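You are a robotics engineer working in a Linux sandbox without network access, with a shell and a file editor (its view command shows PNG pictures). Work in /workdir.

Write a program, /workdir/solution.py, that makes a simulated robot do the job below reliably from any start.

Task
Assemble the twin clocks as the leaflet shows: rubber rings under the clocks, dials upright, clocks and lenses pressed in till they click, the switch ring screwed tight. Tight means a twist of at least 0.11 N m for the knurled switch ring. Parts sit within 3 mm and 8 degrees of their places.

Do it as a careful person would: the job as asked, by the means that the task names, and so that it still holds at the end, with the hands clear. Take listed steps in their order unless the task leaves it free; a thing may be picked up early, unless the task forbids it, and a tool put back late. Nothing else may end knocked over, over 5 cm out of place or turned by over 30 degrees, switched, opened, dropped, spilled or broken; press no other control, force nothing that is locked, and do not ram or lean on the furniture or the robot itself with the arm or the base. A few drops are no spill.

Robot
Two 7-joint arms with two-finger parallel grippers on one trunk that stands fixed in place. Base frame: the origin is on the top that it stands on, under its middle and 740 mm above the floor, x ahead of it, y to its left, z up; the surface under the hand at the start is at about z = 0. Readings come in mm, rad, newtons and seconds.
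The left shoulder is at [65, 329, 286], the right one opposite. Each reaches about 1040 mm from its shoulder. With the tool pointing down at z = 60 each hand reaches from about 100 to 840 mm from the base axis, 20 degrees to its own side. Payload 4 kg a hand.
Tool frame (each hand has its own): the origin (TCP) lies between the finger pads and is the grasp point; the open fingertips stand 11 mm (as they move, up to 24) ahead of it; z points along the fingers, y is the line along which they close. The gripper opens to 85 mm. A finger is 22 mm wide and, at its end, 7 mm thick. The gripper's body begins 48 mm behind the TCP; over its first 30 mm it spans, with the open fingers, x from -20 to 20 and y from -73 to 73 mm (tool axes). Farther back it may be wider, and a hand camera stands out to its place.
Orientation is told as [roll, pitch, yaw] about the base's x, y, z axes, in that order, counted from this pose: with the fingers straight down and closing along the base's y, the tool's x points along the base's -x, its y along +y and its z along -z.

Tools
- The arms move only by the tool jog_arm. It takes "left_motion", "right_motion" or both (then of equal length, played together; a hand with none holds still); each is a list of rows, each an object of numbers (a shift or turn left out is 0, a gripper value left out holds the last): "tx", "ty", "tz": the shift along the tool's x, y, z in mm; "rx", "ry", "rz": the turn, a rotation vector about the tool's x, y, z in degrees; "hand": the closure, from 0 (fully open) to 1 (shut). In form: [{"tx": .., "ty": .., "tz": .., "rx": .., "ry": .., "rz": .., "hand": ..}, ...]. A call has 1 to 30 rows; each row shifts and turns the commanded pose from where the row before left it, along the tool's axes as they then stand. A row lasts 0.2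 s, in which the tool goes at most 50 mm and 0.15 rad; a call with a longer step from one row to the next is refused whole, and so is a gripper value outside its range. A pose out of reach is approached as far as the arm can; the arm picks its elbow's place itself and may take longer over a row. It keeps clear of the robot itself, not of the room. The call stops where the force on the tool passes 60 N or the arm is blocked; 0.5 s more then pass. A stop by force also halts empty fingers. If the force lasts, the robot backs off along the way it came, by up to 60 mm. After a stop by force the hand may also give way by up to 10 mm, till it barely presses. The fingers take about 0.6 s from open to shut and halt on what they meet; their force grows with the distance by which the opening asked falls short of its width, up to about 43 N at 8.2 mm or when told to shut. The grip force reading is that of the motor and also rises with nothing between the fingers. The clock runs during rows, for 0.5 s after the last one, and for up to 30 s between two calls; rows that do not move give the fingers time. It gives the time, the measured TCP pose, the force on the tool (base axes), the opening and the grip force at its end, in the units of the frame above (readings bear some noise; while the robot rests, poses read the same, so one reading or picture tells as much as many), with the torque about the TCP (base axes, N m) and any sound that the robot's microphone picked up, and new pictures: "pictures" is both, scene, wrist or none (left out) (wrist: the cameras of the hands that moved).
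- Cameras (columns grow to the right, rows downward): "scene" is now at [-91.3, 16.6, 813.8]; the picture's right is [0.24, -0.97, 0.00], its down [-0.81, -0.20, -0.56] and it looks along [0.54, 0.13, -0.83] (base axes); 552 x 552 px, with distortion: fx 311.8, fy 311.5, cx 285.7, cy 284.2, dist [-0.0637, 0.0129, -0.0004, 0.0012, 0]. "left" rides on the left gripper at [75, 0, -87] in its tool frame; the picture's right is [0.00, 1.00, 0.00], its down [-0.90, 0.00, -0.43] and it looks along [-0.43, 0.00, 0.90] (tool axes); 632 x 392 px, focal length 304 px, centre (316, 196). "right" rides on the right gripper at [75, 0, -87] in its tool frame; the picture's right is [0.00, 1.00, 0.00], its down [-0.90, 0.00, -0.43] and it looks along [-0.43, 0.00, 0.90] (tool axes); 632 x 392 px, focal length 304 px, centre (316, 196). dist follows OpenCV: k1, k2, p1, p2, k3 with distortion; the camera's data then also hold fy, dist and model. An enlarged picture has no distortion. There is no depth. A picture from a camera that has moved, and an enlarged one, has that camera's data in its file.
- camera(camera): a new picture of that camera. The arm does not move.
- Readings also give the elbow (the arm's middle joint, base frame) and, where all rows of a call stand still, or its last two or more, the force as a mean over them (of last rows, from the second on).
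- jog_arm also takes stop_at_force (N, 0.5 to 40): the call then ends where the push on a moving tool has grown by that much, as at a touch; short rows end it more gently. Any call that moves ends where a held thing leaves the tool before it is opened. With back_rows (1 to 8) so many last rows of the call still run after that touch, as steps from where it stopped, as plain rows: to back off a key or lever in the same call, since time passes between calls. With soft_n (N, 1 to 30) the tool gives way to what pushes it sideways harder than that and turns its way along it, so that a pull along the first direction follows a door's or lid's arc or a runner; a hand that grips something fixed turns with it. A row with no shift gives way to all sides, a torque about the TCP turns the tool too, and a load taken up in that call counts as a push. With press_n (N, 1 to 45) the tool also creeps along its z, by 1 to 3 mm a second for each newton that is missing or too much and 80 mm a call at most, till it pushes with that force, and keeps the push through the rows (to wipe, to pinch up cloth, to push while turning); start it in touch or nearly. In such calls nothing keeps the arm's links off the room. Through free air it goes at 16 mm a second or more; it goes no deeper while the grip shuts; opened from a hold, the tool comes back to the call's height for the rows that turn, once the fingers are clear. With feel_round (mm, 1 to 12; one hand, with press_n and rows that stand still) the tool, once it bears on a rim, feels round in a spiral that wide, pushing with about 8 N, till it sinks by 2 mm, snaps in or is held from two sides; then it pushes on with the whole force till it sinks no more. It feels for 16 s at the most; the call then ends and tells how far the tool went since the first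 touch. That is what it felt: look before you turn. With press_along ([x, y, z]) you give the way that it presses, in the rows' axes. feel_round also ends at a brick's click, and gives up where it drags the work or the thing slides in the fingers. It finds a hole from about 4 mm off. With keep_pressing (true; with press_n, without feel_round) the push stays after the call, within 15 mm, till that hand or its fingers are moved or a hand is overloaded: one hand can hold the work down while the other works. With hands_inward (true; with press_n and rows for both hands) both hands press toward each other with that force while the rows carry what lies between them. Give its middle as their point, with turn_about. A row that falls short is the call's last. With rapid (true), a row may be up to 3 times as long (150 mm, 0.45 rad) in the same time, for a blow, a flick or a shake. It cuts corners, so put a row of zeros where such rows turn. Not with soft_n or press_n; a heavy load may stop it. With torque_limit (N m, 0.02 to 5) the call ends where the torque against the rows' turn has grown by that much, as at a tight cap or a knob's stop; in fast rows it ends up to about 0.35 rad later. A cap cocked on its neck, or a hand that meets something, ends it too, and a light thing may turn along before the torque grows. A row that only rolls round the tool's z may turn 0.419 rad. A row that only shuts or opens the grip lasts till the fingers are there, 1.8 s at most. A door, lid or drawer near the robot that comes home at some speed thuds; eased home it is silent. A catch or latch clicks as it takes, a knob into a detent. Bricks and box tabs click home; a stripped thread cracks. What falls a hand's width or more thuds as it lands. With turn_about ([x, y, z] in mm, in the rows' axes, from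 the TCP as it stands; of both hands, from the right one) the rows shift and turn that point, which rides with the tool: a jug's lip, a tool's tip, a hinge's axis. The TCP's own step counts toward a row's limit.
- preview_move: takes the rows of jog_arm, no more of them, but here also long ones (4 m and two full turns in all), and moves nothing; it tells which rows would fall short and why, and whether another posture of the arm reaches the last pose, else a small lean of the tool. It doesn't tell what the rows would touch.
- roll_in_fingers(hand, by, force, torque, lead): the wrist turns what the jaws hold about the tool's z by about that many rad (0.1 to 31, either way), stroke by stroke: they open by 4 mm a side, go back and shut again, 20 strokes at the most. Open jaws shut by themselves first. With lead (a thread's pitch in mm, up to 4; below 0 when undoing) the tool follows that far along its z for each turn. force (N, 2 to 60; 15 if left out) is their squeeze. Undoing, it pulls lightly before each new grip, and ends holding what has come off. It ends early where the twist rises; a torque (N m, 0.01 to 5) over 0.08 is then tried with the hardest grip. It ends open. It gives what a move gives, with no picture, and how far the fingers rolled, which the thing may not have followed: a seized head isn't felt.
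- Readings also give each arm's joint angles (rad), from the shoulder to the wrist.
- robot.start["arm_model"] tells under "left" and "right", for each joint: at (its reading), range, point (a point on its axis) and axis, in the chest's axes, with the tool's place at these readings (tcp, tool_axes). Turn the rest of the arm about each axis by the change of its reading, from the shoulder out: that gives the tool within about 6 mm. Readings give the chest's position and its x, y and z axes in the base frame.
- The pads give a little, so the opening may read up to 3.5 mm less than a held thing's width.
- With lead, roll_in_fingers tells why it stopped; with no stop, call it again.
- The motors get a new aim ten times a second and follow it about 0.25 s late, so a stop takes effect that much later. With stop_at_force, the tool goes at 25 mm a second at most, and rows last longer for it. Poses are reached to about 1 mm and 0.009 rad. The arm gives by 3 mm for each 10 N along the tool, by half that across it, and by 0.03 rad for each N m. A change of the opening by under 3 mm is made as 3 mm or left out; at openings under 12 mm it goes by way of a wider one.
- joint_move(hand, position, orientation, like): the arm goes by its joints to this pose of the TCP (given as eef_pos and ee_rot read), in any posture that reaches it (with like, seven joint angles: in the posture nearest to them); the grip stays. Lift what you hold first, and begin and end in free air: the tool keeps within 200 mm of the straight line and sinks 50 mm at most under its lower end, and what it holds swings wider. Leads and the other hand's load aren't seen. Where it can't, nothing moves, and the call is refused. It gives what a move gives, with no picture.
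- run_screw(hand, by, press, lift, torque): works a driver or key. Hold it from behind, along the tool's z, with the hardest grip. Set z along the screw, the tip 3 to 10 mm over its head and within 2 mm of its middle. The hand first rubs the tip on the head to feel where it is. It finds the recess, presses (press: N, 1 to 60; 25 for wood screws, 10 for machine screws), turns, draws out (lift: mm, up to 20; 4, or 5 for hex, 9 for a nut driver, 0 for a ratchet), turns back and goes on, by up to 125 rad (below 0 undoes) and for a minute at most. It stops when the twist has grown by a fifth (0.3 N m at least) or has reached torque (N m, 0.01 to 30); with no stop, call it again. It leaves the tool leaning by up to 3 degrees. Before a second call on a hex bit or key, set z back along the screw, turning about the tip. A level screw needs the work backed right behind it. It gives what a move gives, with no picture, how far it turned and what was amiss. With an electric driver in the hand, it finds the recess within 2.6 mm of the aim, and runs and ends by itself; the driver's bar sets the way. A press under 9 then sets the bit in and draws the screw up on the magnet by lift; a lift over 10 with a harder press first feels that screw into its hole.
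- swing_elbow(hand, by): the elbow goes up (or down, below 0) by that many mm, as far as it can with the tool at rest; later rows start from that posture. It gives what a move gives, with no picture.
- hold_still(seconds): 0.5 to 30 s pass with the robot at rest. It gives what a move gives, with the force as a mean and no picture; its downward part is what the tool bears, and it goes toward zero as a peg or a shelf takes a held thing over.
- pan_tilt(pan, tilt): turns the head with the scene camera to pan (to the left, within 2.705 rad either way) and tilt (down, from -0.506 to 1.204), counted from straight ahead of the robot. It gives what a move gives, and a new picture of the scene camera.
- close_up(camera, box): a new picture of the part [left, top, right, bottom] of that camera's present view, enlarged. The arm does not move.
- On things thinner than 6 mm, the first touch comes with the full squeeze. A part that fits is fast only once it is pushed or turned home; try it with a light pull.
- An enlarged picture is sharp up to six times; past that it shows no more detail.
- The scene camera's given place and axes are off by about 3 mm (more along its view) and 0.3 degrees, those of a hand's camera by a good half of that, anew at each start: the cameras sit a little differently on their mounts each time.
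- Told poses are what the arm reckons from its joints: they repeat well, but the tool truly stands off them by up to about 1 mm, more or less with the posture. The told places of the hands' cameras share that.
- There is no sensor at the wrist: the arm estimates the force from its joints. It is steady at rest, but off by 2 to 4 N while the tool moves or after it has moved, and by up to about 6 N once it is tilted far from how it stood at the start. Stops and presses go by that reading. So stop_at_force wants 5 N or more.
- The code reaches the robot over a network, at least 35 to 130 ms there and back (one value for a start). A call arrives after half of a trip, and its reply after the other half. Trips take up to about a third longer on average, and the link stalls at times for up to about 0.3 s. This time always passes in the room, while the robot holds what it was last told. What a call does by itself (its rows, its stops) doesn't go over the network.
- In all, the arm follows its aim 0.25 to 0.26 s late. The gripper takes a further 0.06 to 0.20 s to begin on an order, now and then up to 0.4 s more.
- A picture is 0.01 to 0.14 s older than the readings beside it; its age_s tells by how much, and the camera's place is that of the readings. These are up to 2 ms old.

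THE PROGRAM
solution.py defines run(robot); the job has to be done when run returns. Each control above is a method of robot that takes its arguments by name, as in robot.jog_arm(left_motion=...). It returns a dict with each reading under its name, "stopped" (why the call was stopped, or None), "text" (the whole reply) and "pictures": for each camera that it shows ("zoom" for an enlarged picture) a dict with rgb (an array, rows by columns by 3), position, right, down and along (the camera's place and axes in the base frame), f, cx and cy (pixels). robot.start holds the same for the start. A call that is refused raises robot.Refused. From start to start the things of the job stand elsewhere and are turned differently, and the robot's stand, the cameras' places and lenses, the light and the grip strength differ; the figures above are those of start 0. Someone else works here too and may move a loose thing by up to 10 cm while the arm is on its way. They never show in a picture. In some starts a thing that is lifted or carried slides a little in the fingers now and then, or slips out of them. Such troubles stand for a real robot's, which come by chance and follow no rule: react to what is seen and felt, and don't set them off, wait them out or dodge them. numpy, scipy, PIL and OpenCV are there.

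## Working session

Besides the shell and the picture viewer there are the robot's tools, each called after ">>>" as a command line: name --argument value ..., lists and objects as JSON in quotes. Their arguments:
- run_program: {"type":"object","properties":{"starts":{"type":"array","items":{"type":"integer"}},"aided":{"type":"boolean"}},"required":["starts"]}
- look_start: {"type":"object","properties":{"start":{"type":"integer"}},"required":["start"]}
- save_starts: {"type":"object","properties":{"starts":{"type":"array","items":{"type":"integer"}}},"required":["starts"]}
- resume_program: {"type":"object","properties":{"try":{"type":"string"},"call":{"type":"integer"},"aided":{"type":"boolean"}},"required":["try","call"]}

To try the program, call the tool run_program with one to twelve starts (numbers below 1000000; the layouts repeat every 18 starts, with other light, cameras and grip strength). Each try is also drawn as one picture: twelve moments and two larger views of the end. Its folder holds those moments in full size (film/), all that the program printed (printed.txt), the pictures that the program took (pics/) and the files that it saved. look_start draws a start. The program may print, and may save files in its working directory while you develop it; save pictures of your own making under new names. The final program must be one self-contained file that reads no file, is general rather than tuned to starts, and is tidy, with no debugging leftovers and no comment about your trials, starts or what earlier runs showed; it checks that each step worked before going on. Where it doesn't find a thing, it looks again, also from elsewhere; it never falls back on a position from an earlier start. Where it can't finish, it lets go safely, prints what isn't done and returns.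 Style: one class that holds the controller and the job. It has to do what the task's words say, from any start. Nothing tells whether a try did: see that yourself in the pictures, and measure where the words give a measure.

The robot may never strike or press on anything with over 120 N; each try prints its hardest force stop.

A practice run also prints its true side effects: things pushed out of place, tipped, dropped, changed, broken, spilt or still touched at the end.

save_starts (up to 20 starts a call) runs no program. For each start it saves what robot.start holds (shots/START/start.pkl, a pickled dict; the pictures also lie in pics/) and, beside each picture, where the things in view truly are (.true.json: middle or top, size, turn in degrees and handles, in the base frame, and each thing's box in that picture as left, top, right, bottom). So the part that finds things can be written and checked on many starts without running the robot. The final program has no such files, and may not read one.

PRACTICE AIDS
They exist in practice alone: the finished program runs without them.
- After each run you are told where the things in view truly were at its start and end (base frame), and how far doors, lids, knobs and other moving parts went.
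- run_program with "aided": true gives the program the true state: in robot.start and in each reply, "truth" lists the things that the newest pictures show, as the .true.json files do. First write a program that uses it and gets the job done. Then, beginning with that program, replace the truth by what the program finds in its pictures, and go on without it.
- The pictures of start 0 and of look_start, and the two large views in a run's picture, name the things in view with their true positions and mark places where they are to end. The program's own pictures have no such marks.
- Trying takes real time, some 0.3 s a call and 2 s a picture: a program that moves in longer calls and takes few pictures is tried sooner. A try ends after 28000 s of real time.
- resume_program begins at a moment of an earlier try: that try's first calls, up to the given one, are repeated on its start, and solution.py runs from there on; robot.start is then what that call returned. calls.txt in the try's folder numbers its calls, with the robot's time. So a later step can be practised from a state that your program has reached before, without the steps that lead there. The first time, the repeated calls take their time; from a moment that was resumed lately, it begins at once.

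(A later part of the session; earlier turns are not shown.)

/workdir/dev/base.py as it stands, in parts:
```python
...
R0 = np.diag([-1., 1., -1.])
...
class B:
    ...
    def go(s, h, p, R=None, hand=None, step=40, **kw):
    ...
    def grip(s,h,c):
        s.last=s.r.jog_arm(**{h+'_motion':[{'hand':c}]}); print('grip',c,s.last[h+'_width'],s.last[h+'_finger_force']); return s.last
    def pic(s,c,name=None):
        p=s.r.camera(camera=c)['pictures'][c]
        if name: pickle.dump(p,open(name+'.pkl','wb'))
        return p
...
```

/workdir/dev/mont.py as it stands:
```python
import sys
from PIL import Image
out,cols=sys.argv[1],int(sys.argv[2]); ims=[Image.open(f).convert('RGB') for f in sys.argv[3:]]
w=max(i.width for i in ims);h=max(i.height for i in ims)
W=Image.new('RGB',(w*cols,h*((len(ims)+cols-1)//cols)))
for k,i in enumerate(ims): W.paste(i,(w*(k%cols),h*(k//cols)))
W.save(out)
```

>>> run_program --starts '[0]'

```text
start 0: the program ran to its end; ended at 41 s after 48 calls; force stops 0; side effects: none; picture: runs/004_start0/film.png
truly, at the start (base frame, mm): clock housing middle [319.0, 150.0, 59.0], turned -90.0 degrees; rubber mounting ring middle [411.0, 402.0, 24.0], turned 107.0 degrees; rubber mounting ring middle [361.0, 293.0, 24.0], turned -90.0 degrees; green lamp lens middle [261.0, 340.0, 30.0], turned -90.0 degrees; orange lamp lens middle [326.0, 361.0, 30.0], turned 124.0 degrees; blue lamp lens middle [149.0, 379.0, 12.0], turned -105.0 degrees; black speedometer middle [345.0, -94.0, 42.0], turned -141.0 degrees; white rev counter middle [366.0, 5.0, 42.0], turned -115.0 degrees; knurled switch ring middle [266.0, -30.0, 23.0], turned -90.0 degrees; clocks leaflet middle [580.0, 183.0, 133.0], turned -88.0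 degrees; clock parts board middle [321.0, 150.0, 13.0], turned -90.0 degrees; water tub middle [516.0, 650.0, 28.0], turned -90.0 degrees
truly, at the end (base frame, mm): clock housing middle [319.0, 150.0, 59.0], turned -90.0 degrees; rubber mounting ring middle [411.0, 402.0, 24.0], turned 107.0 degrees; rubber mounting ring middle [361.0, 293.0, 24.0], turned -90.0 degrees; green lamp lens middle [261.0, 340.0, 30.0], turned -90.0 degrees; orange lamp lens middle [326.0, 361.0, 30.0], turned 124.0 degrees; blue lamp lens middle [149.0, 379.0, 12.0], turned -105.0 degrees; black speedometer middle [345.0, -94.0, 42.0], turned -141.0 degrees; white rev counter middle [366.0, 5.0, 42.0], turned -115.0 degrees; knurled switch ring middle [266.0, -30.0, 23.0], turned -90.0 degrees; clock parts board middle [321.0, 150.0, 13.0], turned -90.0 degrees; clocks leaflet middle [580.0, 183.0, 133.0], turned -88.0 degrees; yellow duster middle [359.0, -393.0, 22.0], its own corners [[418.0, -370.0, 5.0], [465.0, -434.0, 17.0], [309.0, -335.0, 43.0], [354.0, -303.0, 1.0]], 20% lying open
6, 2.086, 0.403, 0.983, 0.991]
left go [330.9 129.3 200.7] -> [331.  129.2 200.7] err deg [0.2  0.12 0.32] F [-1.5, 0.5, -0.7] w 85.3 q [2.864, -0.347, 2.046, 2.032, 0.375, 0.983, 0.031]
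left go [342.9 150.  200.7] -> [342.9 149.9 201. ] err deg [ 0.   -0.11  0.02] F [-0.7, 0.2, 0.0] w 85.3 q [2.812, -0.319, 2.089, 2.039, 0.339, 0.969, -0.897]
left go [289.6 150.  199.4] -> [290.  150.5 199.3] err deg [-0.   -0.32 -0.21] F [-2.2, 1.1, -1.2] w 85.3 q [2.754, 0.258, 1.991, 2.436, 0.154, 0.497, -0.909]
left go [330.9 170.7 200.7] -> [331.  170.4 200.4] err deg [ 0.16  0.5  -0.21] F [-1.9, 0.2, -0.3] w 85.3 q [1.56, 0.325, 1.309, 2.093, -0.372, 1.004, -1.1]
{'stopped': None, 'text': 'left hand would fall short: row 1 (row 1: joint 6, 7 at its end (1 is at the shoulder); short by 6.0 mm and 0.209 rad; another posture of the arm reaches the last pose)', 'left hand would fall short': 'row 1 (row 1: joint 6, 7 at its end (1 is at the shoulder); short by 6.0 mm and 0.209 rad; another posture of the arm reaches the last pose)', 'pictures': {}}
left hand would fall short: row 2 (row 2: joint 6 at its end (1 is at the shoulder); short by 364.0 mm and 0.0 rad; no clear posture reaches the last pose from here)
every row is in reach
left go [259.1 340.  198.5] -> [258.5 340.2 197.8] err deg [-0.11 -0.4   0.43] F [0.4, 0.1, -0.8] w 85.3 q [1.496, -0.506, 1.093, 2.386, 0.517, 1.059, -0.735]
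left go [368.6 350.   96.6] -> [368.2 349.1  95.7] err deg [ 0.22  0.28 -0.09] F [1.9, 0.6, 0.7] w 85.3 q [2.499, -1.11, 2.093, 1.653, 0.628, 1.618, -0.649]
left go [149.  368.  205.6] -> [181.2 365.9 190. ] err deg [ 4.6   4.37 12.66] F [-0.1, 1.4, 1.0] w 85.3 q [2.405, 0.286, 2.794, 2.496, 0.002, 0.965, 1.754]
right go [395.6   5.  149.4] -> [395.3   3.9 150.2] err deg [ 0.   -0.19  0.17] F [0.0, 1.0, 0.4] w 85.3 q [0.661, 0.785, 0.079, 1.292, -0.295, 1.442, 2.642]
right go [356.5  10.5 153.6] -> [356.6  10.2 152.4] err deg [ 0.06  0.1  -0.31] F [-0.2, -0.3, 0.2] w 85.3 q [1.047, 0.508, 0.288, 1.735, -0.176, 0.923, 1.927]
right go [356.7  30.4 150.2] -> [356.4  31.3 151.1] err deg [-0.19 -0.07 -0.02] F [0.3, 0.3, 0.1] w 85.3 q [1.323, 0.642, 0.562, 1.585, -0.19, 1.087, 1.173]
right go [258.8 -10.3  87.1] -> [259.2 -11.2  86.2] err deg [0.09 0.26 0.02] F [0.4, 1.6, -0.6] w 85.3 q [1.581, 0.698, 0.586, 1.84, -0.133, 0.935, 0.946]
right go [295.8 -30.   83.4] -> [295.2 -29.8  84.3] err deg [ 0.1  -0.02  0.07] F [0.2, 0.4, 0.9] w 85.3 q [0.648, 0.705, -0.056, 1.744, -0.276, 1.051, 2.628]
```

```bash
cd /workdir; ls runs/004_start0/pics/*.png | xargs -n1 basename | tr '\n' ' '; P=runs/004_start0/pics; python3 dev/mont.py v/a.png 3 $P/00[3-5]*.png $P/00[7-9]*.png $P/015*.png $P/016*.png $P/017*.png;python3 dev/mont.py v/b.png 3 $P/03*.png $P/04*.png
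```

```text
000_left.png 000_right.png 000_scene.png 004_zoom.png 005_zoom.png 006_zoom.png 008_zoom.png 009_zoom.png 010_zoom.png 013_zoom.png 014_zoom.png 015_zoom.png 017_zoom.png 018_zoom.png 019_zoom.png 021_zoom.png 022_zoom.png 023_zoom.png 026_zoom.png 027_zoom.png 028_zoom.png 034_left.png 035_zoom.png 037_zoom.png 038_zoom.png 042_zoom.png 043_zoom.png 046_zoom.png 047_zoom.png 049_zoom.png 050_zoom.png 052_zoom.png 055_zoom.png Traceback (most recent call last):
  File "/workdir/dev/mont.py", line 3, in <module>
    out,cols=sys.argv[1],int(sys.argv[2]); ims=[Image.open(f).convert('RGB') for f in sys.argv[3:]]
                                                ~~~~~~~~~~^^^
    fp = builtins.open(filename, "rb")
FileNotFoundError: [Errno 2] No such file or directory: 'runs/004_start0/pics/016*.png'
```

View /workdir/v/a.png

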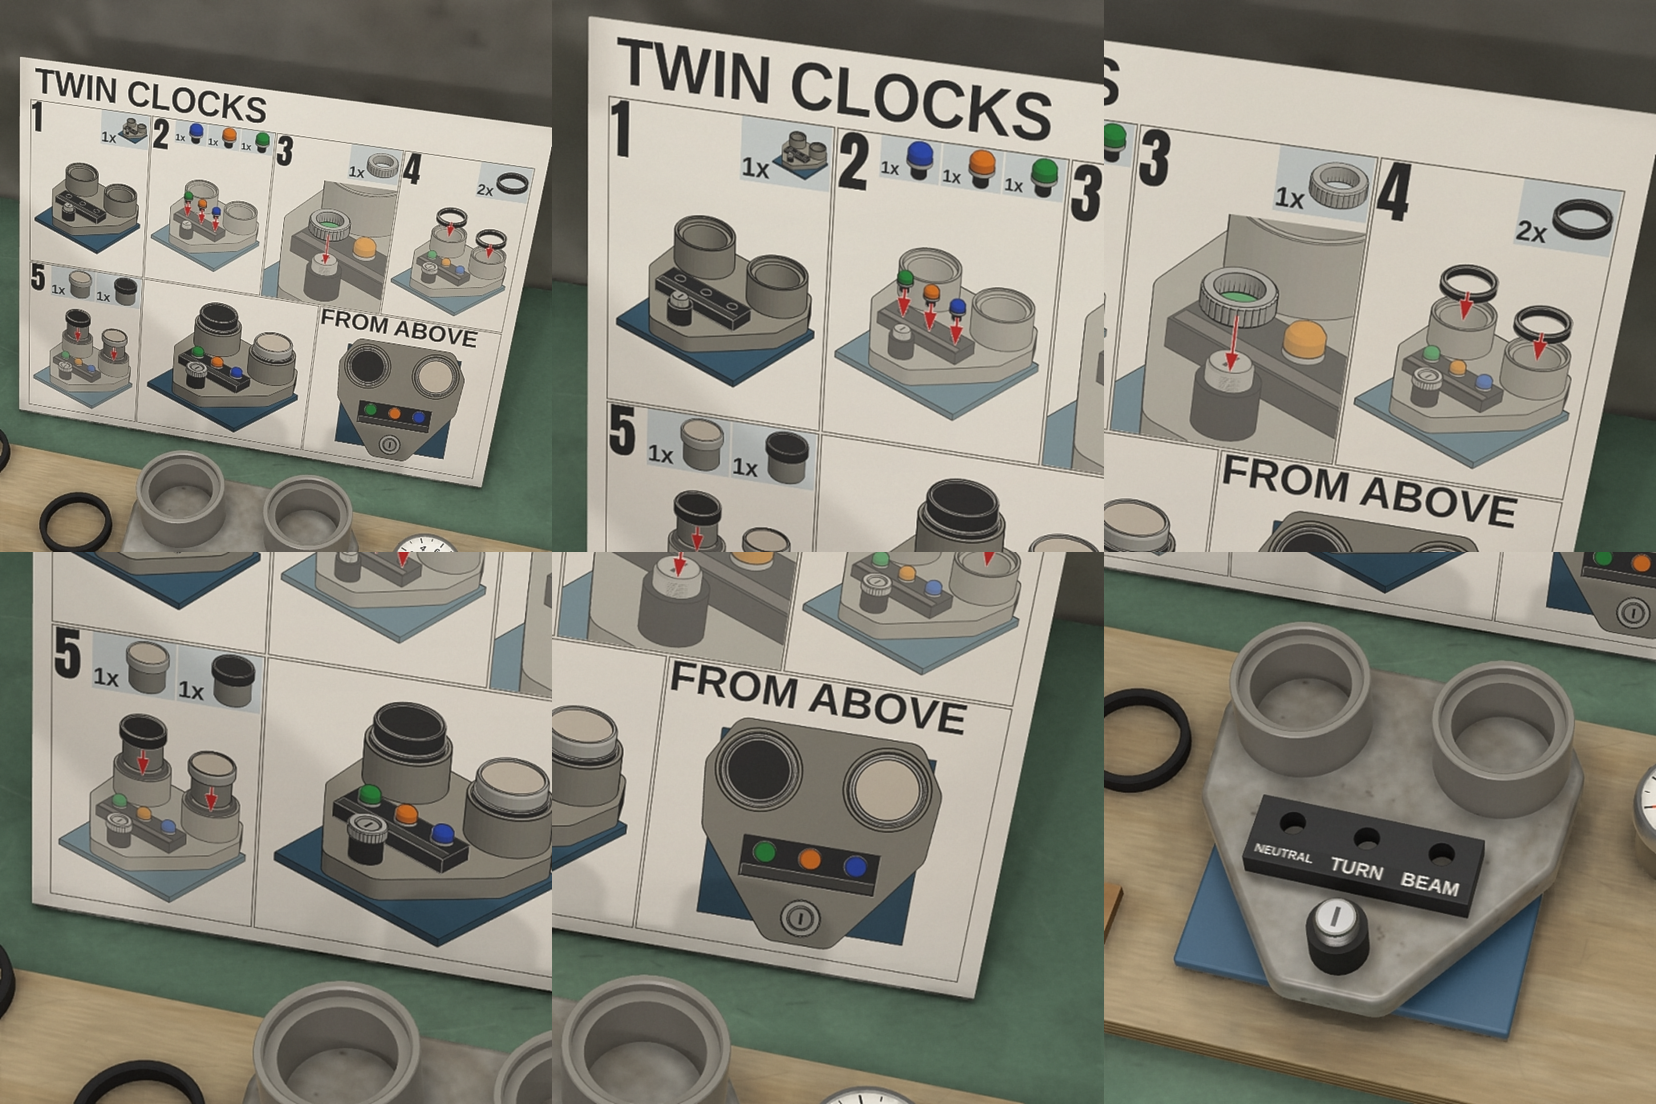

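View /workdir/v/b.png

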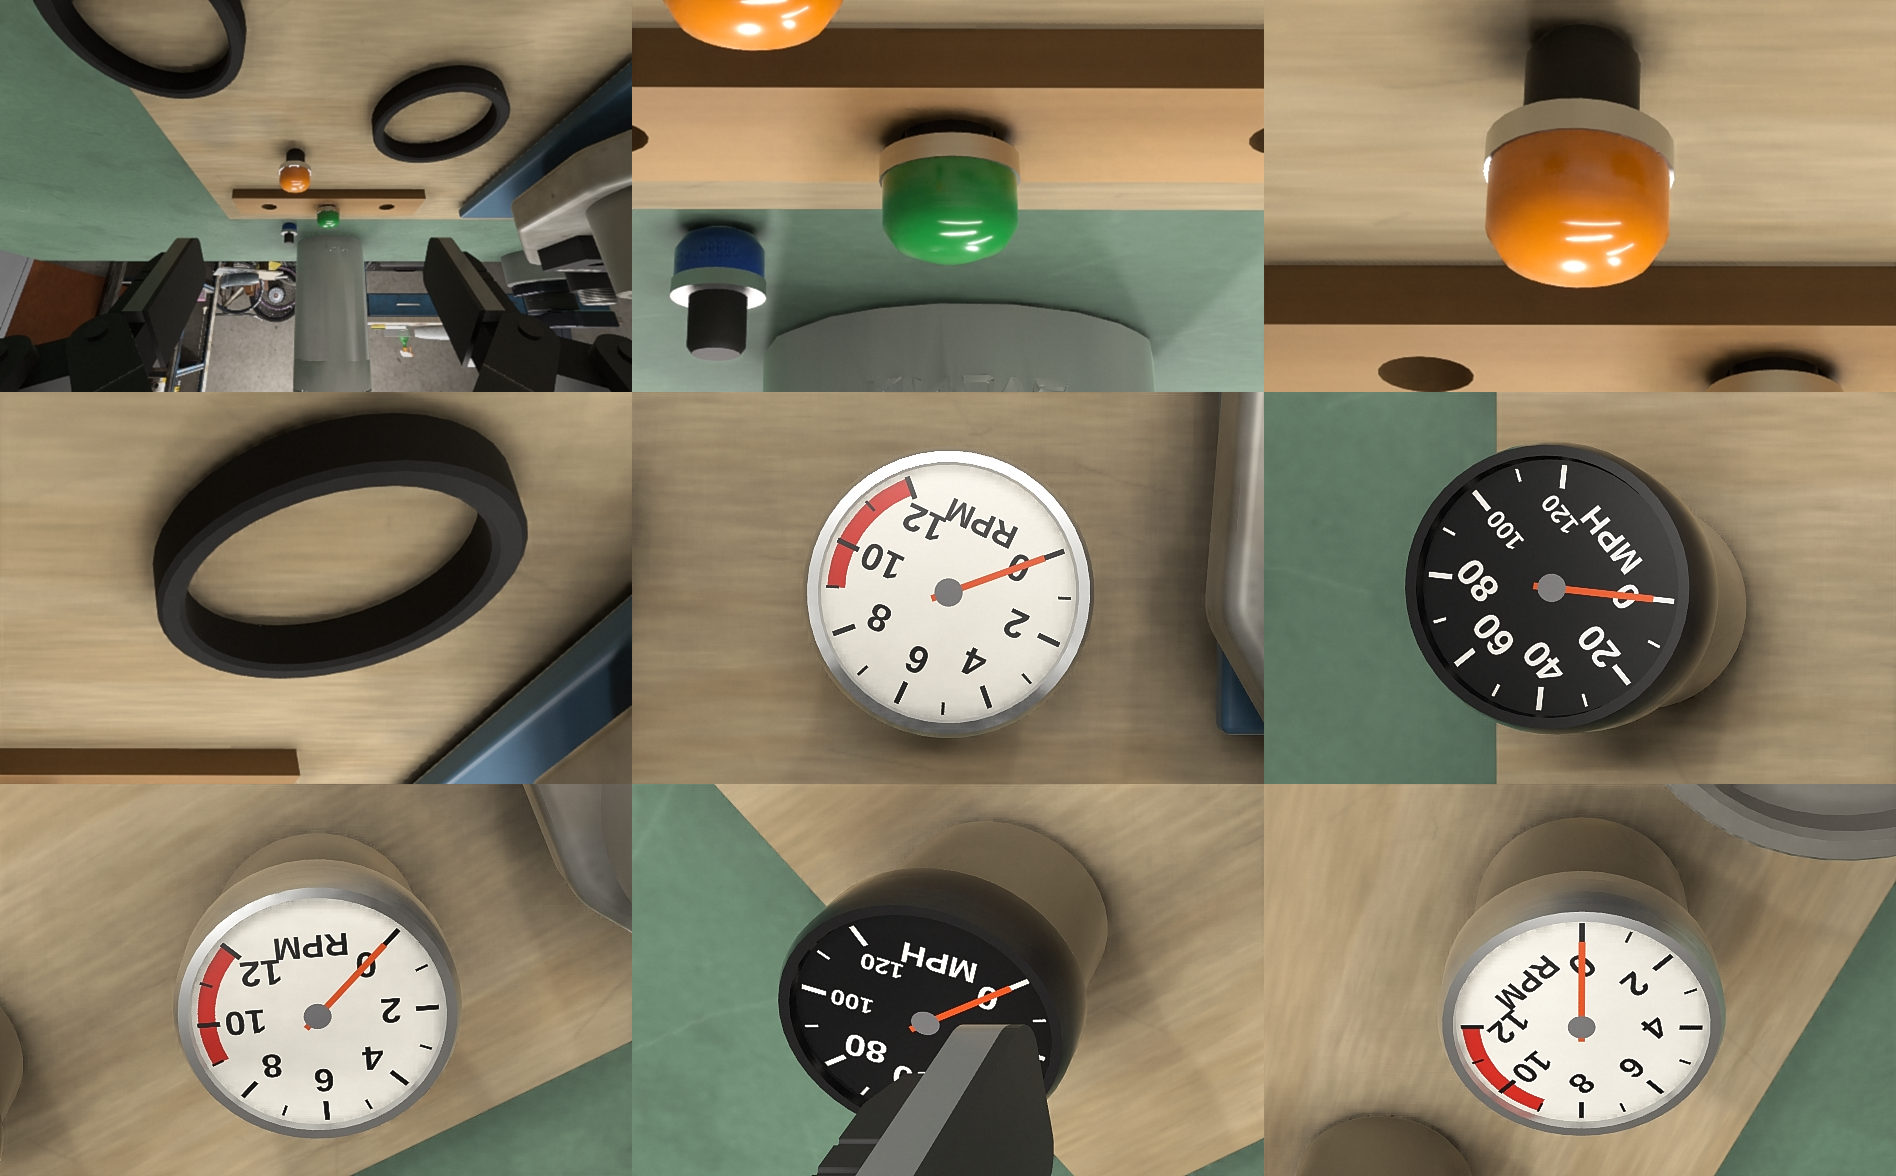

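```bash
cd /workdir; P=runs/004_start0/pics; python3 dev/mont.py v/a.png 3 $P/00[4-6]*.png $P/013*.png $P/015*.png $P/019*.png $P/050*.png $P/052*.png $P/055*.png
```

```text
(no output)
```

View /workdir/v/a.png

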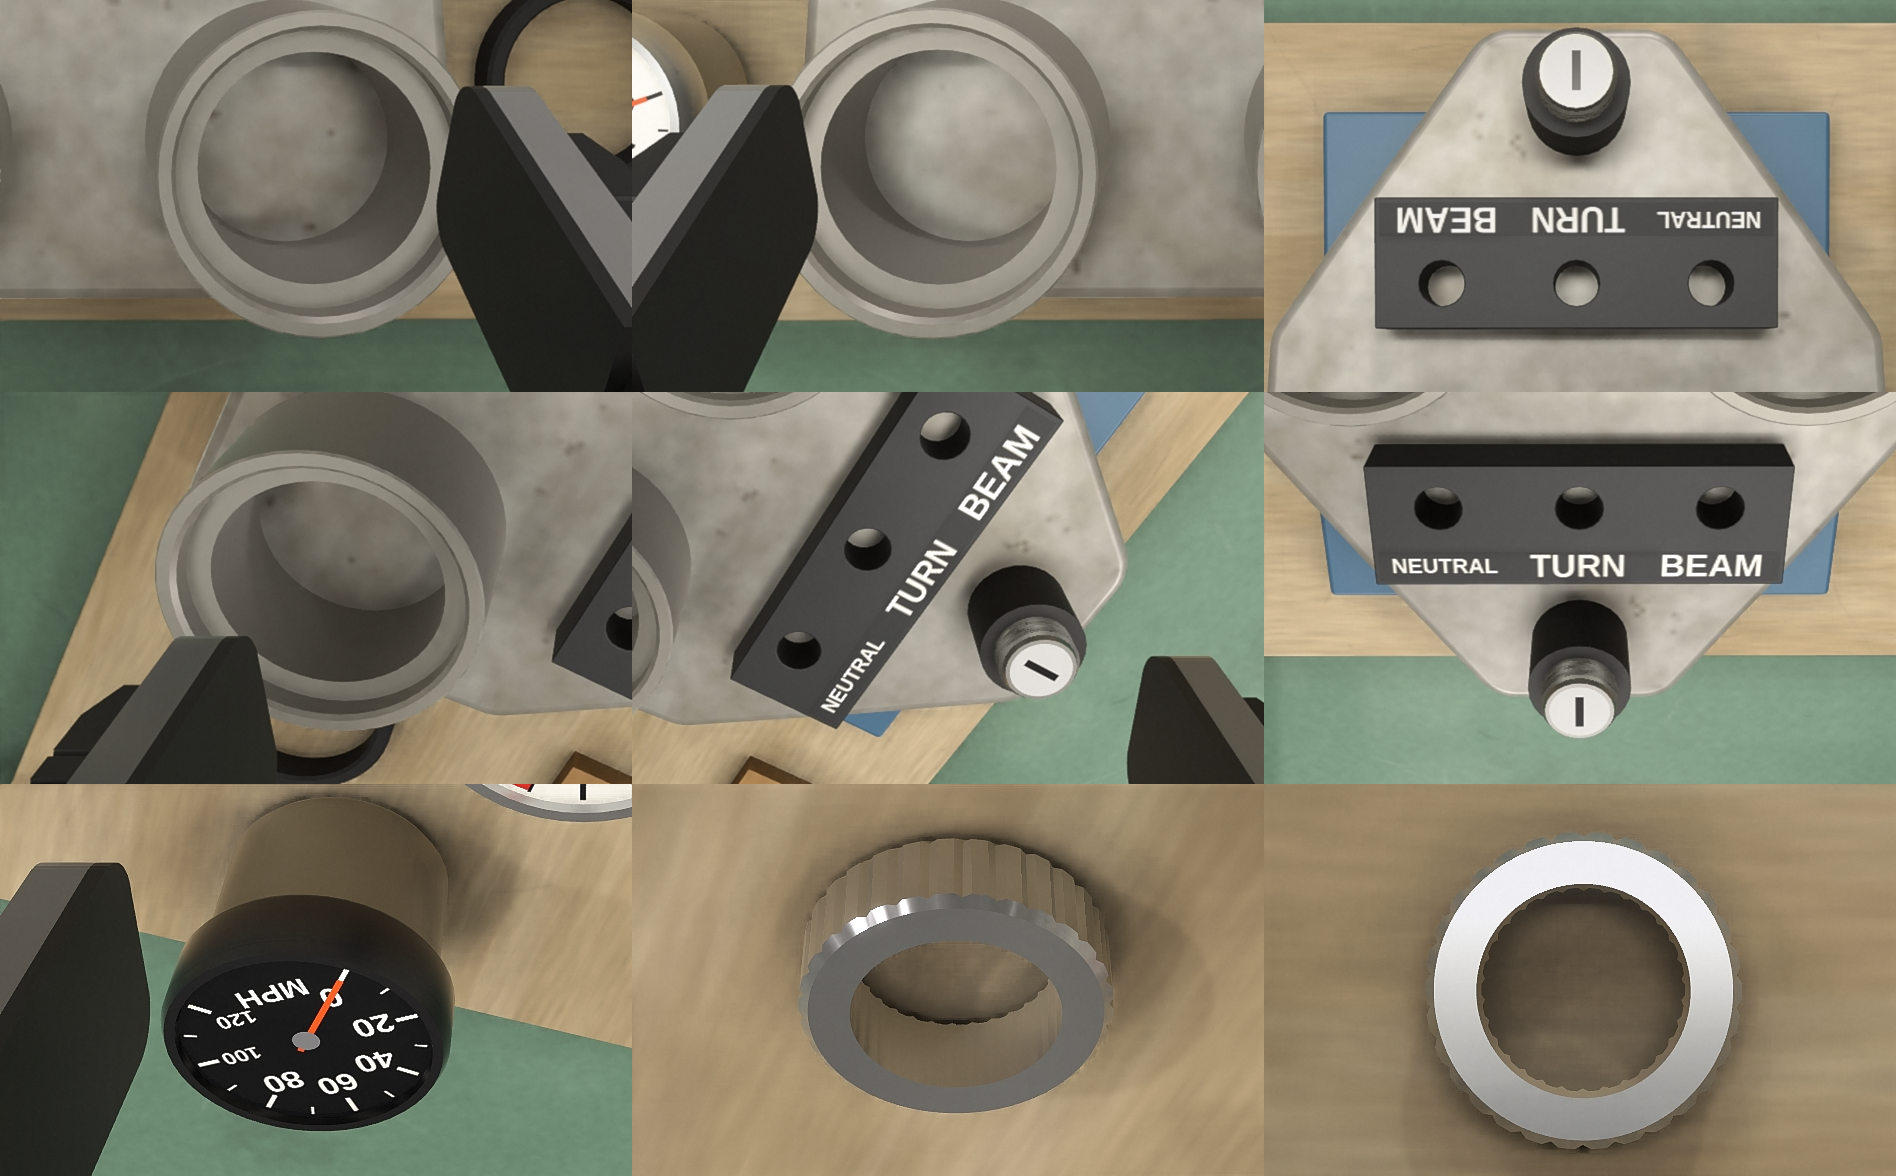

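```bash
cd /workdir; cat > dev/util.py <<'EOF'
import numpy as np, json, cv2, glob
from PIL import Image
def load(f):
    p=json.load(open(f[:-4]+'.json'))
    for k in ('position','right','down','along','dist'):
        if k in p: p[k]=np.array(p[k],float)
    p['rgb']=np.array(Image.open(f).convert('RGB')); return p
def ray(p,u,v):
    d=p['along']+p['right']*(u-p['cx'])/p['f']+p['down']*(v-p['cy'])/p['f']; return d/np.linalg.norm(d)
def back(p,u,v,z):
    d=ray(p,u,v); return p['position']+d*(z-p['position'][2])/d[2]
def tri(obs):
    A=np.zeros((3,3));b=np.zeros(3)
    for p,u,v in obs:
        d=ray(p,u,v);M=np.eye(3)-np.outer(d,d);A+=M;b+=M@p['position']
    return np.linalg.solve(A,b)
def proj(p,X):
    d=np.asarray(X,float)-p['position']
    return np.stack([p['cx']+p['f']*(d@p['right'])/(d@p['along']), p['cy']+p['f']*(d@p['down'])/(d@p['along'])],-1)
EOF
cat > dev/m1.py <<'EOF'
from util import *
np.set_printoptions(precision=1,suppress=True)
P='../runs/004_start0/pics/'
a=load(P+'006_zoom.png');b=load(P+'015_zoom.png');c=load(P+'019_zoom.png')
print('switch',tri([(a,1576-1264,70),(b,1042-632,670-392),(c,1579-1264,712-392)]))
print('neutral',tri([(a,1711-1264,283),(b,799-632,649-392),(c,1438-1264,508-392)]))
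print('turn',tri([(a,1576-1264,283),(b,867-632,549-392),(c,1579-1264,508-392)]))
print('beam',tri([(a,1442-1264,283),(b,945-632,435-392),(c,1720-1264,508-392)]))
print('corner',tri([(a,1777-1264,198),(b,836-632,728-392),(c,1376-1264,584-392)]))
print('corner',tri([(a,1777-1264,327),(b,731-632,678-392),(c,1364-1264,466-392)]))
print('blue',tri([(a,1829-1264,113),(b,880-632,737-392),(c,1331-1264,594-392)]))
a=load(P+'004_zoom.png');b=load(P+'013_zoom.png')
print('cup',tri([(a,322,173),(b,320,590-392)]), back(a,159,173,100), back(a,171,173,100),back(a,198,168,94),back(a,430,168,94))
EOF
cd dev; python3 m1.py
```

```text
switch [246.1 150.8  88. ]
neutral [300.  188.7  68.9]
turn [300.1 150.7  69.7]
beam [300.  112.8  69.4]
corner [276.1 207.5  69.3]
corner [312.4 207.4  69. ]
blue [237.6 237.6  16.2]
cup [371.  204.9  87.2] [366.2 166.6 100. ] [366.2 169.1 100. ] [366.5 175.5  94. ] [366.6 225.8  94. ]
```

```bash
cd /workdir; cat > dev/m2.py <<'EOF'
from util import *
from scipy.optimize import least_squares
from scipy.spatial.transform import Rotation as Rot
from scipy.ndimage import map_coordinates, gaussian_filter
import sys
np.set_printoptions(precision=2,suppress=True,linewidth=200)
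P='../runs/004_start0/pics/'
pics=[load(f) for f in sorted(glob.glob(P+'0[0-2]*_zoom.png'))]
for p in pics: p['g']=gaussian_filter(p['rgb'].astype(float).mean(2),0.8)
V=dict(x0=300.,y0=150.7,yaw=0.,zb=69.3,dy=38.,rh=6.5,xs=-54.,zs=88.,rs=9.,xc=71.,yc=54.,zc=90.,ro=35.,ri=32.,zl=84.,rb=25.,bx0=-24.,bx1=12.4,by=57.,
   c0=0,c1=0,c2=0,c3=0,c4=0,c5=0)
def circ(x,y,z,r,n=60):
    t=np.linspace(0,2*np.pi,n,endpoint=False); P=np.stack([x+r*np.cos(t),y+r*np.sin(t),z+0*t],1)
    return P,np.stack([-np.sin(t),np.cos(t),0*t],1)
def seg(a,b,n=30):
    a=np.array(a);b=np.array(b);t=np.linspace(.05,.95,n)[:,None]; return a+(b-a)*t,np.tile((b-a)/np.linalg.norm(b-a),(n,1))
def model(v):
    L=[circ(0,k*v['dy'],v['zb'],v['rh'],30) for k in (-1,0,1)]+[circ(v['xs'],0,v['zs'],v['rs'],40)]
    for s in (-1,1): L+=[circ(v['xc'],s*v['yc'],v['zc'],v['ro']),circ(v['xc'],s*v['yc'],v['zl'],v['rb'])]
    c=[(v['bx0'],-v['by'],v['zb']),(v['bx0'],v['by'],v['zb']),(v['bx1'],v['by'],v['zb']),(v['bx1'],-v['by'],v['zb'])]
    L+=[seg(c[i],c[(i+1)%4]) for i in range(4)]
    R=Rot.from_euler('z',v['yaw'],degrees=True).as_matrix()
    return np.concatenate([l[0] for l in L])@R.T+[v['x0'],v['y0'],0],np.concatenate([l[1] for l in L])@R.T
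def cam(p,v):
    C=np.stack([p['right'],p['down'],p['along']],1); q=dict(p)
    q['position']=p['position']+C@[v['c0'],v['c1'],v['c2']]
    C=C@Rot.from_rotvec(np.radians([v['c3'],v['c4'],v['c5']])).as_matrix()
    q['right'],q['down'],q['along']=C.T; return q
def draw(v,name,idx):
    X,T=model(v); out=[]
    for i in idx:
        p=pics[i]; im=p['rgb'].copy()
        for u in proj(cam(p,v),X): cv2.circle(im,(int(round((u[0]-.5)*16)),int(round((u[1]-.5)*16))),20,(255,0,0),-1,cv2.LINE_AA,4)
        out.append(im)
    Image.fromarray(np.vstack([np.hstack(out[k:k+3]) for k in range(0,len(out),3)])).save(name)
if __name__=='__main__':
    draw(V,'../v/a.png',[0,1,2,6,7,8,9,10,11])
EOF
cd dev; python3 m2.py
```

```text
(no output)
```

View /workdir/v/a.png

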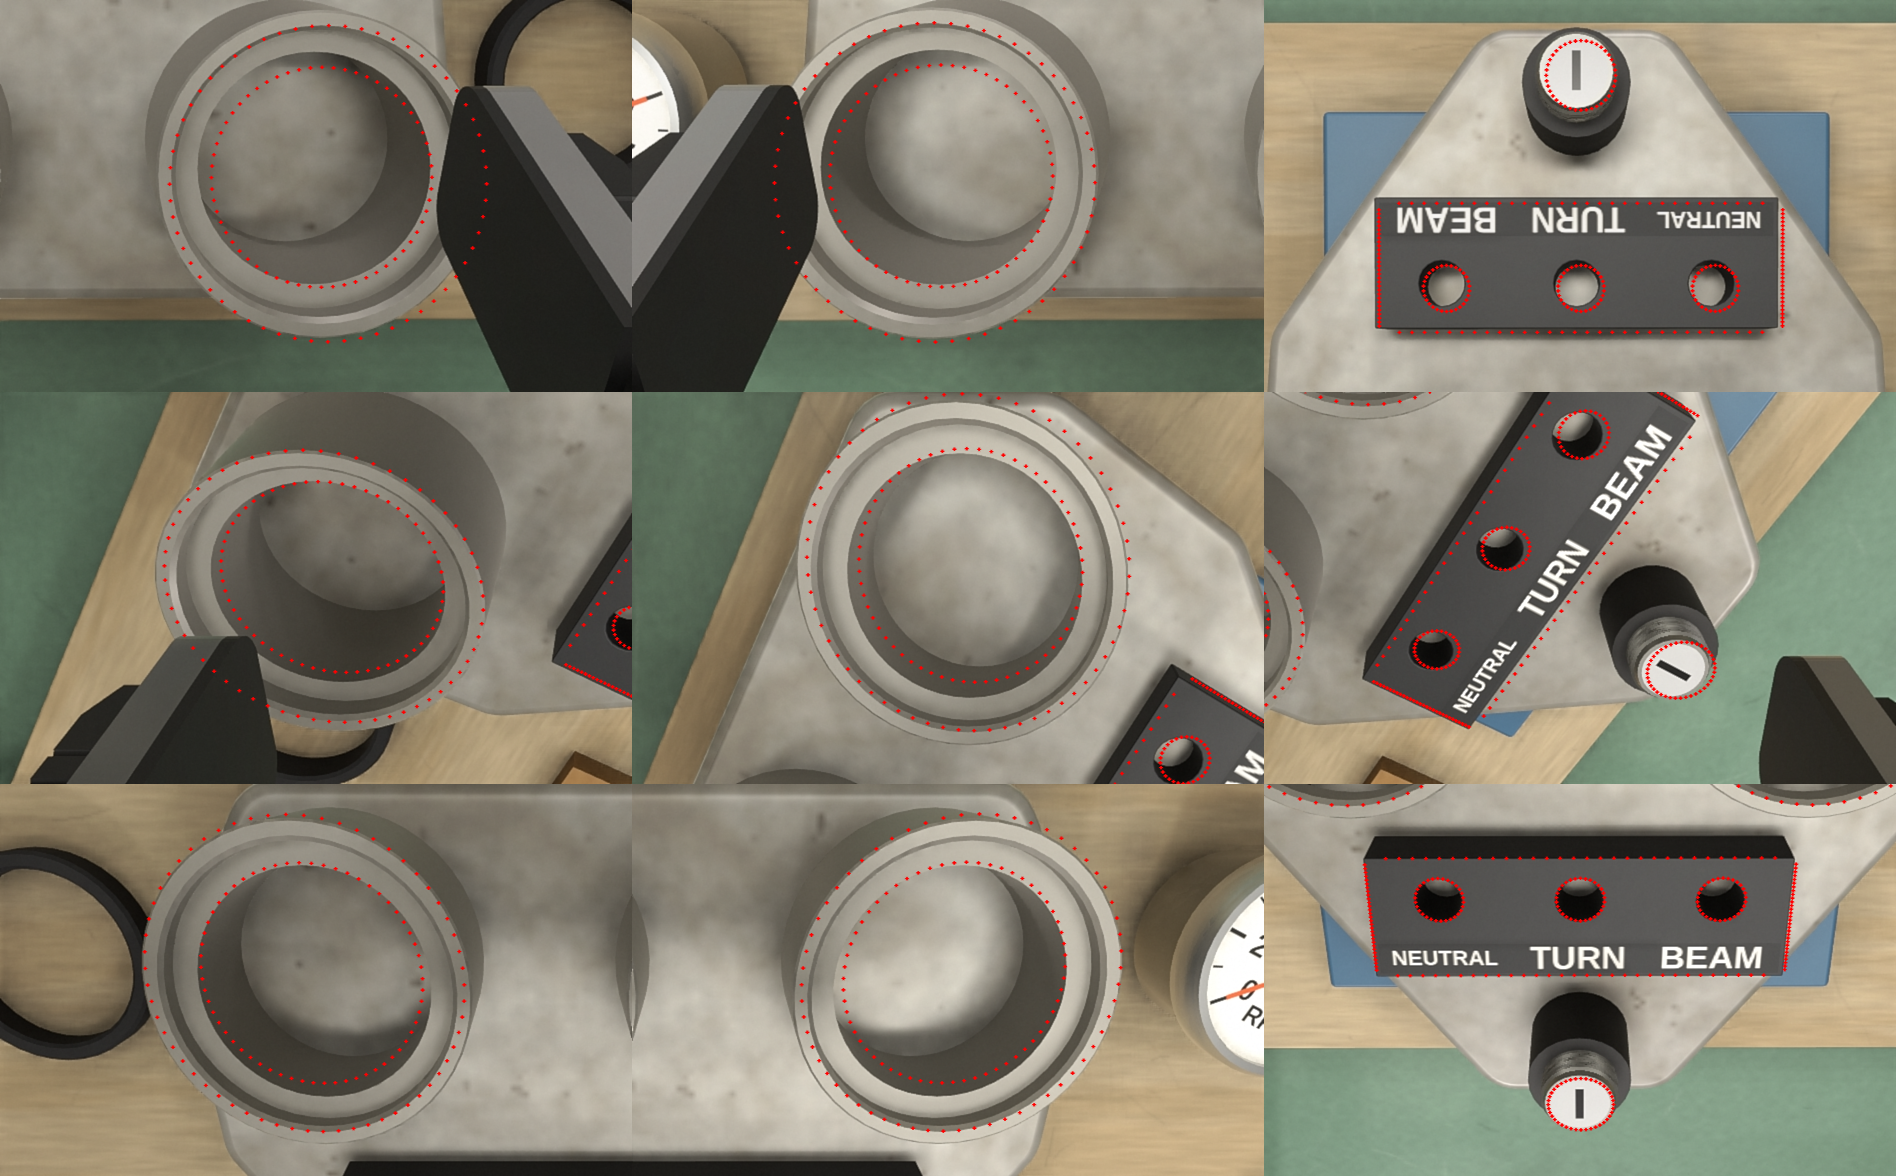

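```bash
cd /workdir; cat > dev/m3.py <<'EOF'
from m2 import *
keys=list(V); v=dict(V); v['rb']=26.5; v['ro']=35.3; v['rs']=9.3;v['xc']=70.5
for it,S in enumerate([10,8,6,4,3,3,2.5]):
    X,T=model(v); obs=[]
    for p in pics:
        q=cam(p,v); U=proj(q,X); D=proj(q,X+T*.1)-U; D/=np.linalg.norm(D,axis=1)[:,None]; N=np.stack([D[:,1],-D[:,0]],1)
        s=np.arange(-S,S+.01,.25); pts=U[:,None]+N[:,None]*s[None,:,None]
        g=lambda P_:map_coordinates(p['g'],[P_[...,1]-.5,P_[...,0]-.5],order=1,cval=np.nan)
        G=np.abs(g(pts+N[:,None]*.7)-g(pts-N[:,None]*.7))
        ok=~np.isnan(G).any(1); G=np.nan_to_num(G); k=G.argmax(1); ok&=(G.max(1)>5)&(k>0)&(k<len(s)-1)
        obs.append((ok,(U+N*s[k][:,None])[ok],N[ok]))
    def res(x):
        w=dict(zip(keys,x)); X,_=model(w)
        return np.concatenate([((proj(cam(p,w),X[ok])-E)*N).sum(1) for p,(ok,E,N) in zip(pics,obs)]+[[w['c0'],w['c1'],w['c2'],w['c3']*8,w['c4']*8,w['c5']*8]])
    r=least_squares(res,[v[k] for k in keys],loss='cauchy',f_scale=max(.7,S/4)); v=dict(zip(keys,r.x))
    print(S,len(r.fun),np.median(np.abs(r.fun)))
print({k:round(float(x),2) for k,x in v.items()})
for p,(ok,E,N) in zip(pics,obs):
    X,_=model(v); e=((proj(cam(p,v),X[ok])-E)*N).sum(1); A=N[np.abs(e)<2]; sh=np.linalg.lstsq(A,e[np.abs(e)<2],rcond=None)[0]; print(ok.sum(),sh*230/p['f'],end=' | ')
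draw(v,'../v/a.png',[0,1,2,6,7,8,9,10,11])
import pickle; pickle.dump(v,open('v004.pkl','wb'))
EOF
cd dev; python3 m3.py
```

```text
10 2831 1.2128268030529608
8 2992 0.7442595155427014
6 2934 0.6440040826665734
4 2884 0.5568800714942899
3 2776 0.4834398836761144
3 2752 0.4885981007258093
2.5 2676 0.396642014048443
{'x0': 301.75, 'y0': 150.17, 'yaw': 0.15, 'zb': 78.36, 'dy': 36.61, 'rh': 6.21, 'xs': -51.89, 'zs': 95.76, 'rs': 9.23, 'xc': 67.31, 'yc': 50.9, 'zc': 95.51, 'ro': 33.19, 'ri': -683184127998.93, 'zl': 94.66, 'rb': 25.15, 'bx0': -23.24, 'bx1': 12.09, 'by': 54.74, 'c0': -0.02, 'c1': 2.31, 'c2': -0.05, 'c3': -0.05, 'c4': 0.21, 'c5': -0.11}
81 [-0.13  0.03] | 83 [-0.12  0.06] | 244 [-0.13  0.09] | 97 [ 0.05 -0.01] | 120 [ 0.09 -0.05] | 251 [-0.01  0.02] | 122 [0.24 0.02] | 134 [0.13 0.04] | 232 [0.11 0.07] | 86 [-0.13  0.02] | 92 [-0.1  -0.01] | 263 [-0.08  0.  ] | 70 [-0.01 -0.28] | 54 [ 0.03 -0.34] | 240 [-0.05 -0.41] | 135 [0.05 0.01] | 117 [ 0.04 -0.01] | 249 [-0.   -0.02] | 
```

View /workdir/v/a.png

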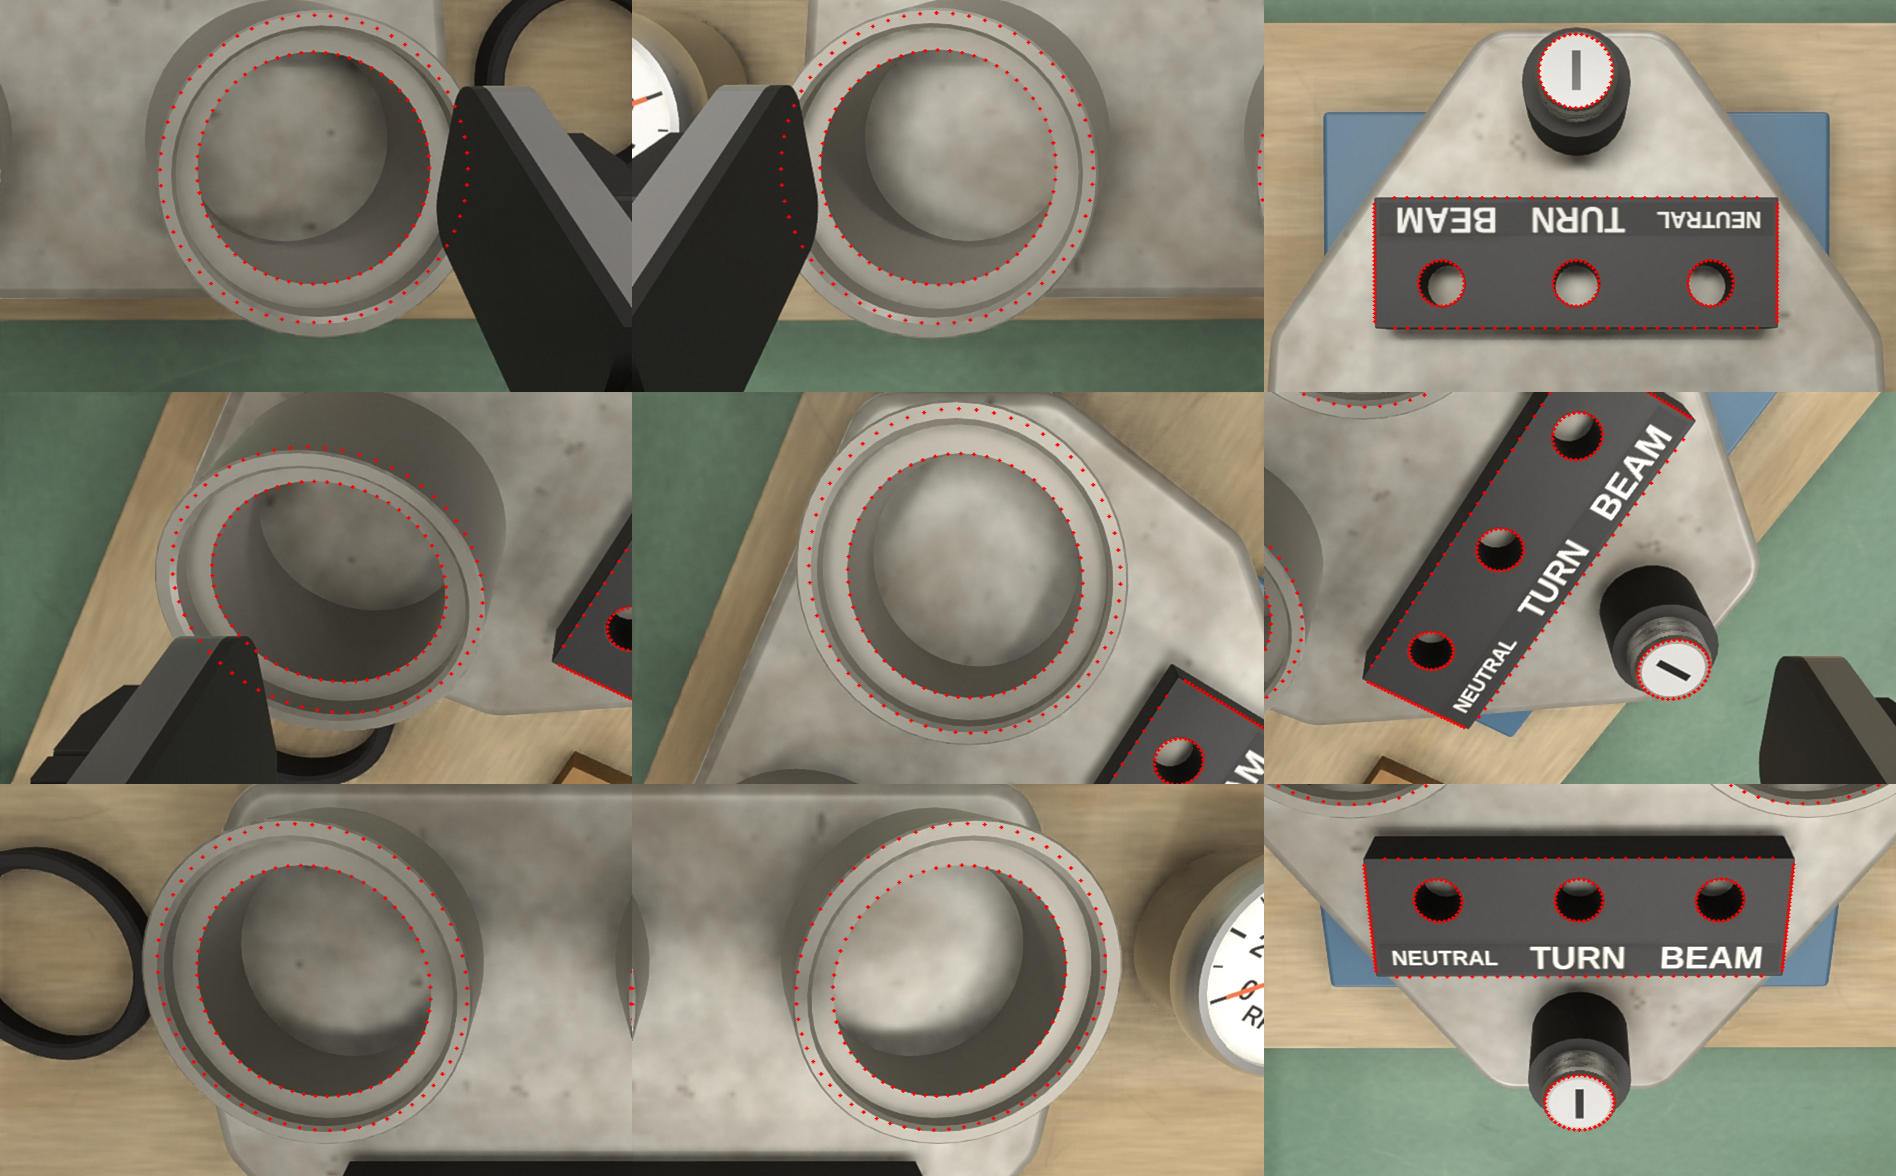

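```bash
cd /workdir; cat > dev/e3.py <<'EOF'
def touch(b,h,p,zmin,f=6):
    b.go(h,p,R0)
    f0=b.r.hold_still(seconds=0.5)[h+'_contact_force']
    n=int(np.ceil((p[2]-zmin)/1.0))
    b.last=b.r.jog_arm(**{h+'_motion':[{'tz':1.0}]*n},stop_at_force=f)
    print('TOUCH',b.last[h+'_eef_pos'],f0,b.last[h+'_contact_force'],b.last['stopped'],b.last[h+'_width'],b.last['clock'])
    b.go(h,[p[0],p[1],p[2]],R0)
def run(robot):
    b=B(robot)
    b.go('right',[330,-250,330],R0)
    b.go('left',[330,330,200],R0)
    for c in [.1,.2,.3,.4,.5,.6,.7,.75,.8,.85,.9,1,.8,.6,0]:
        b.grip('left',c)
    b.go('right',[250,-200,100],R0)
    for c in [0,.2,.4,.6,.8,1]:
        b.grip('right',c)
        touch(b,'right',[250,-200,35],6)
    b.grip('left',1)
    b.go('left',[302,168,200],R0)
    touch(b,'left',[296,168,115],90)
    b.go('left',[296,168,140],R0)
    touch(b,'left',[250,150,135],110)
    touch(b,'left',[368,240,135],110)
    touch(b,'left',[368,221,135],110)
    b.pic('left')
    b.go('left',[330,330,200],R0)
    print(b.last['text'])
EOF
cat dev/base.py dev/e3.py > solution.py
```

```text
(no output)
```

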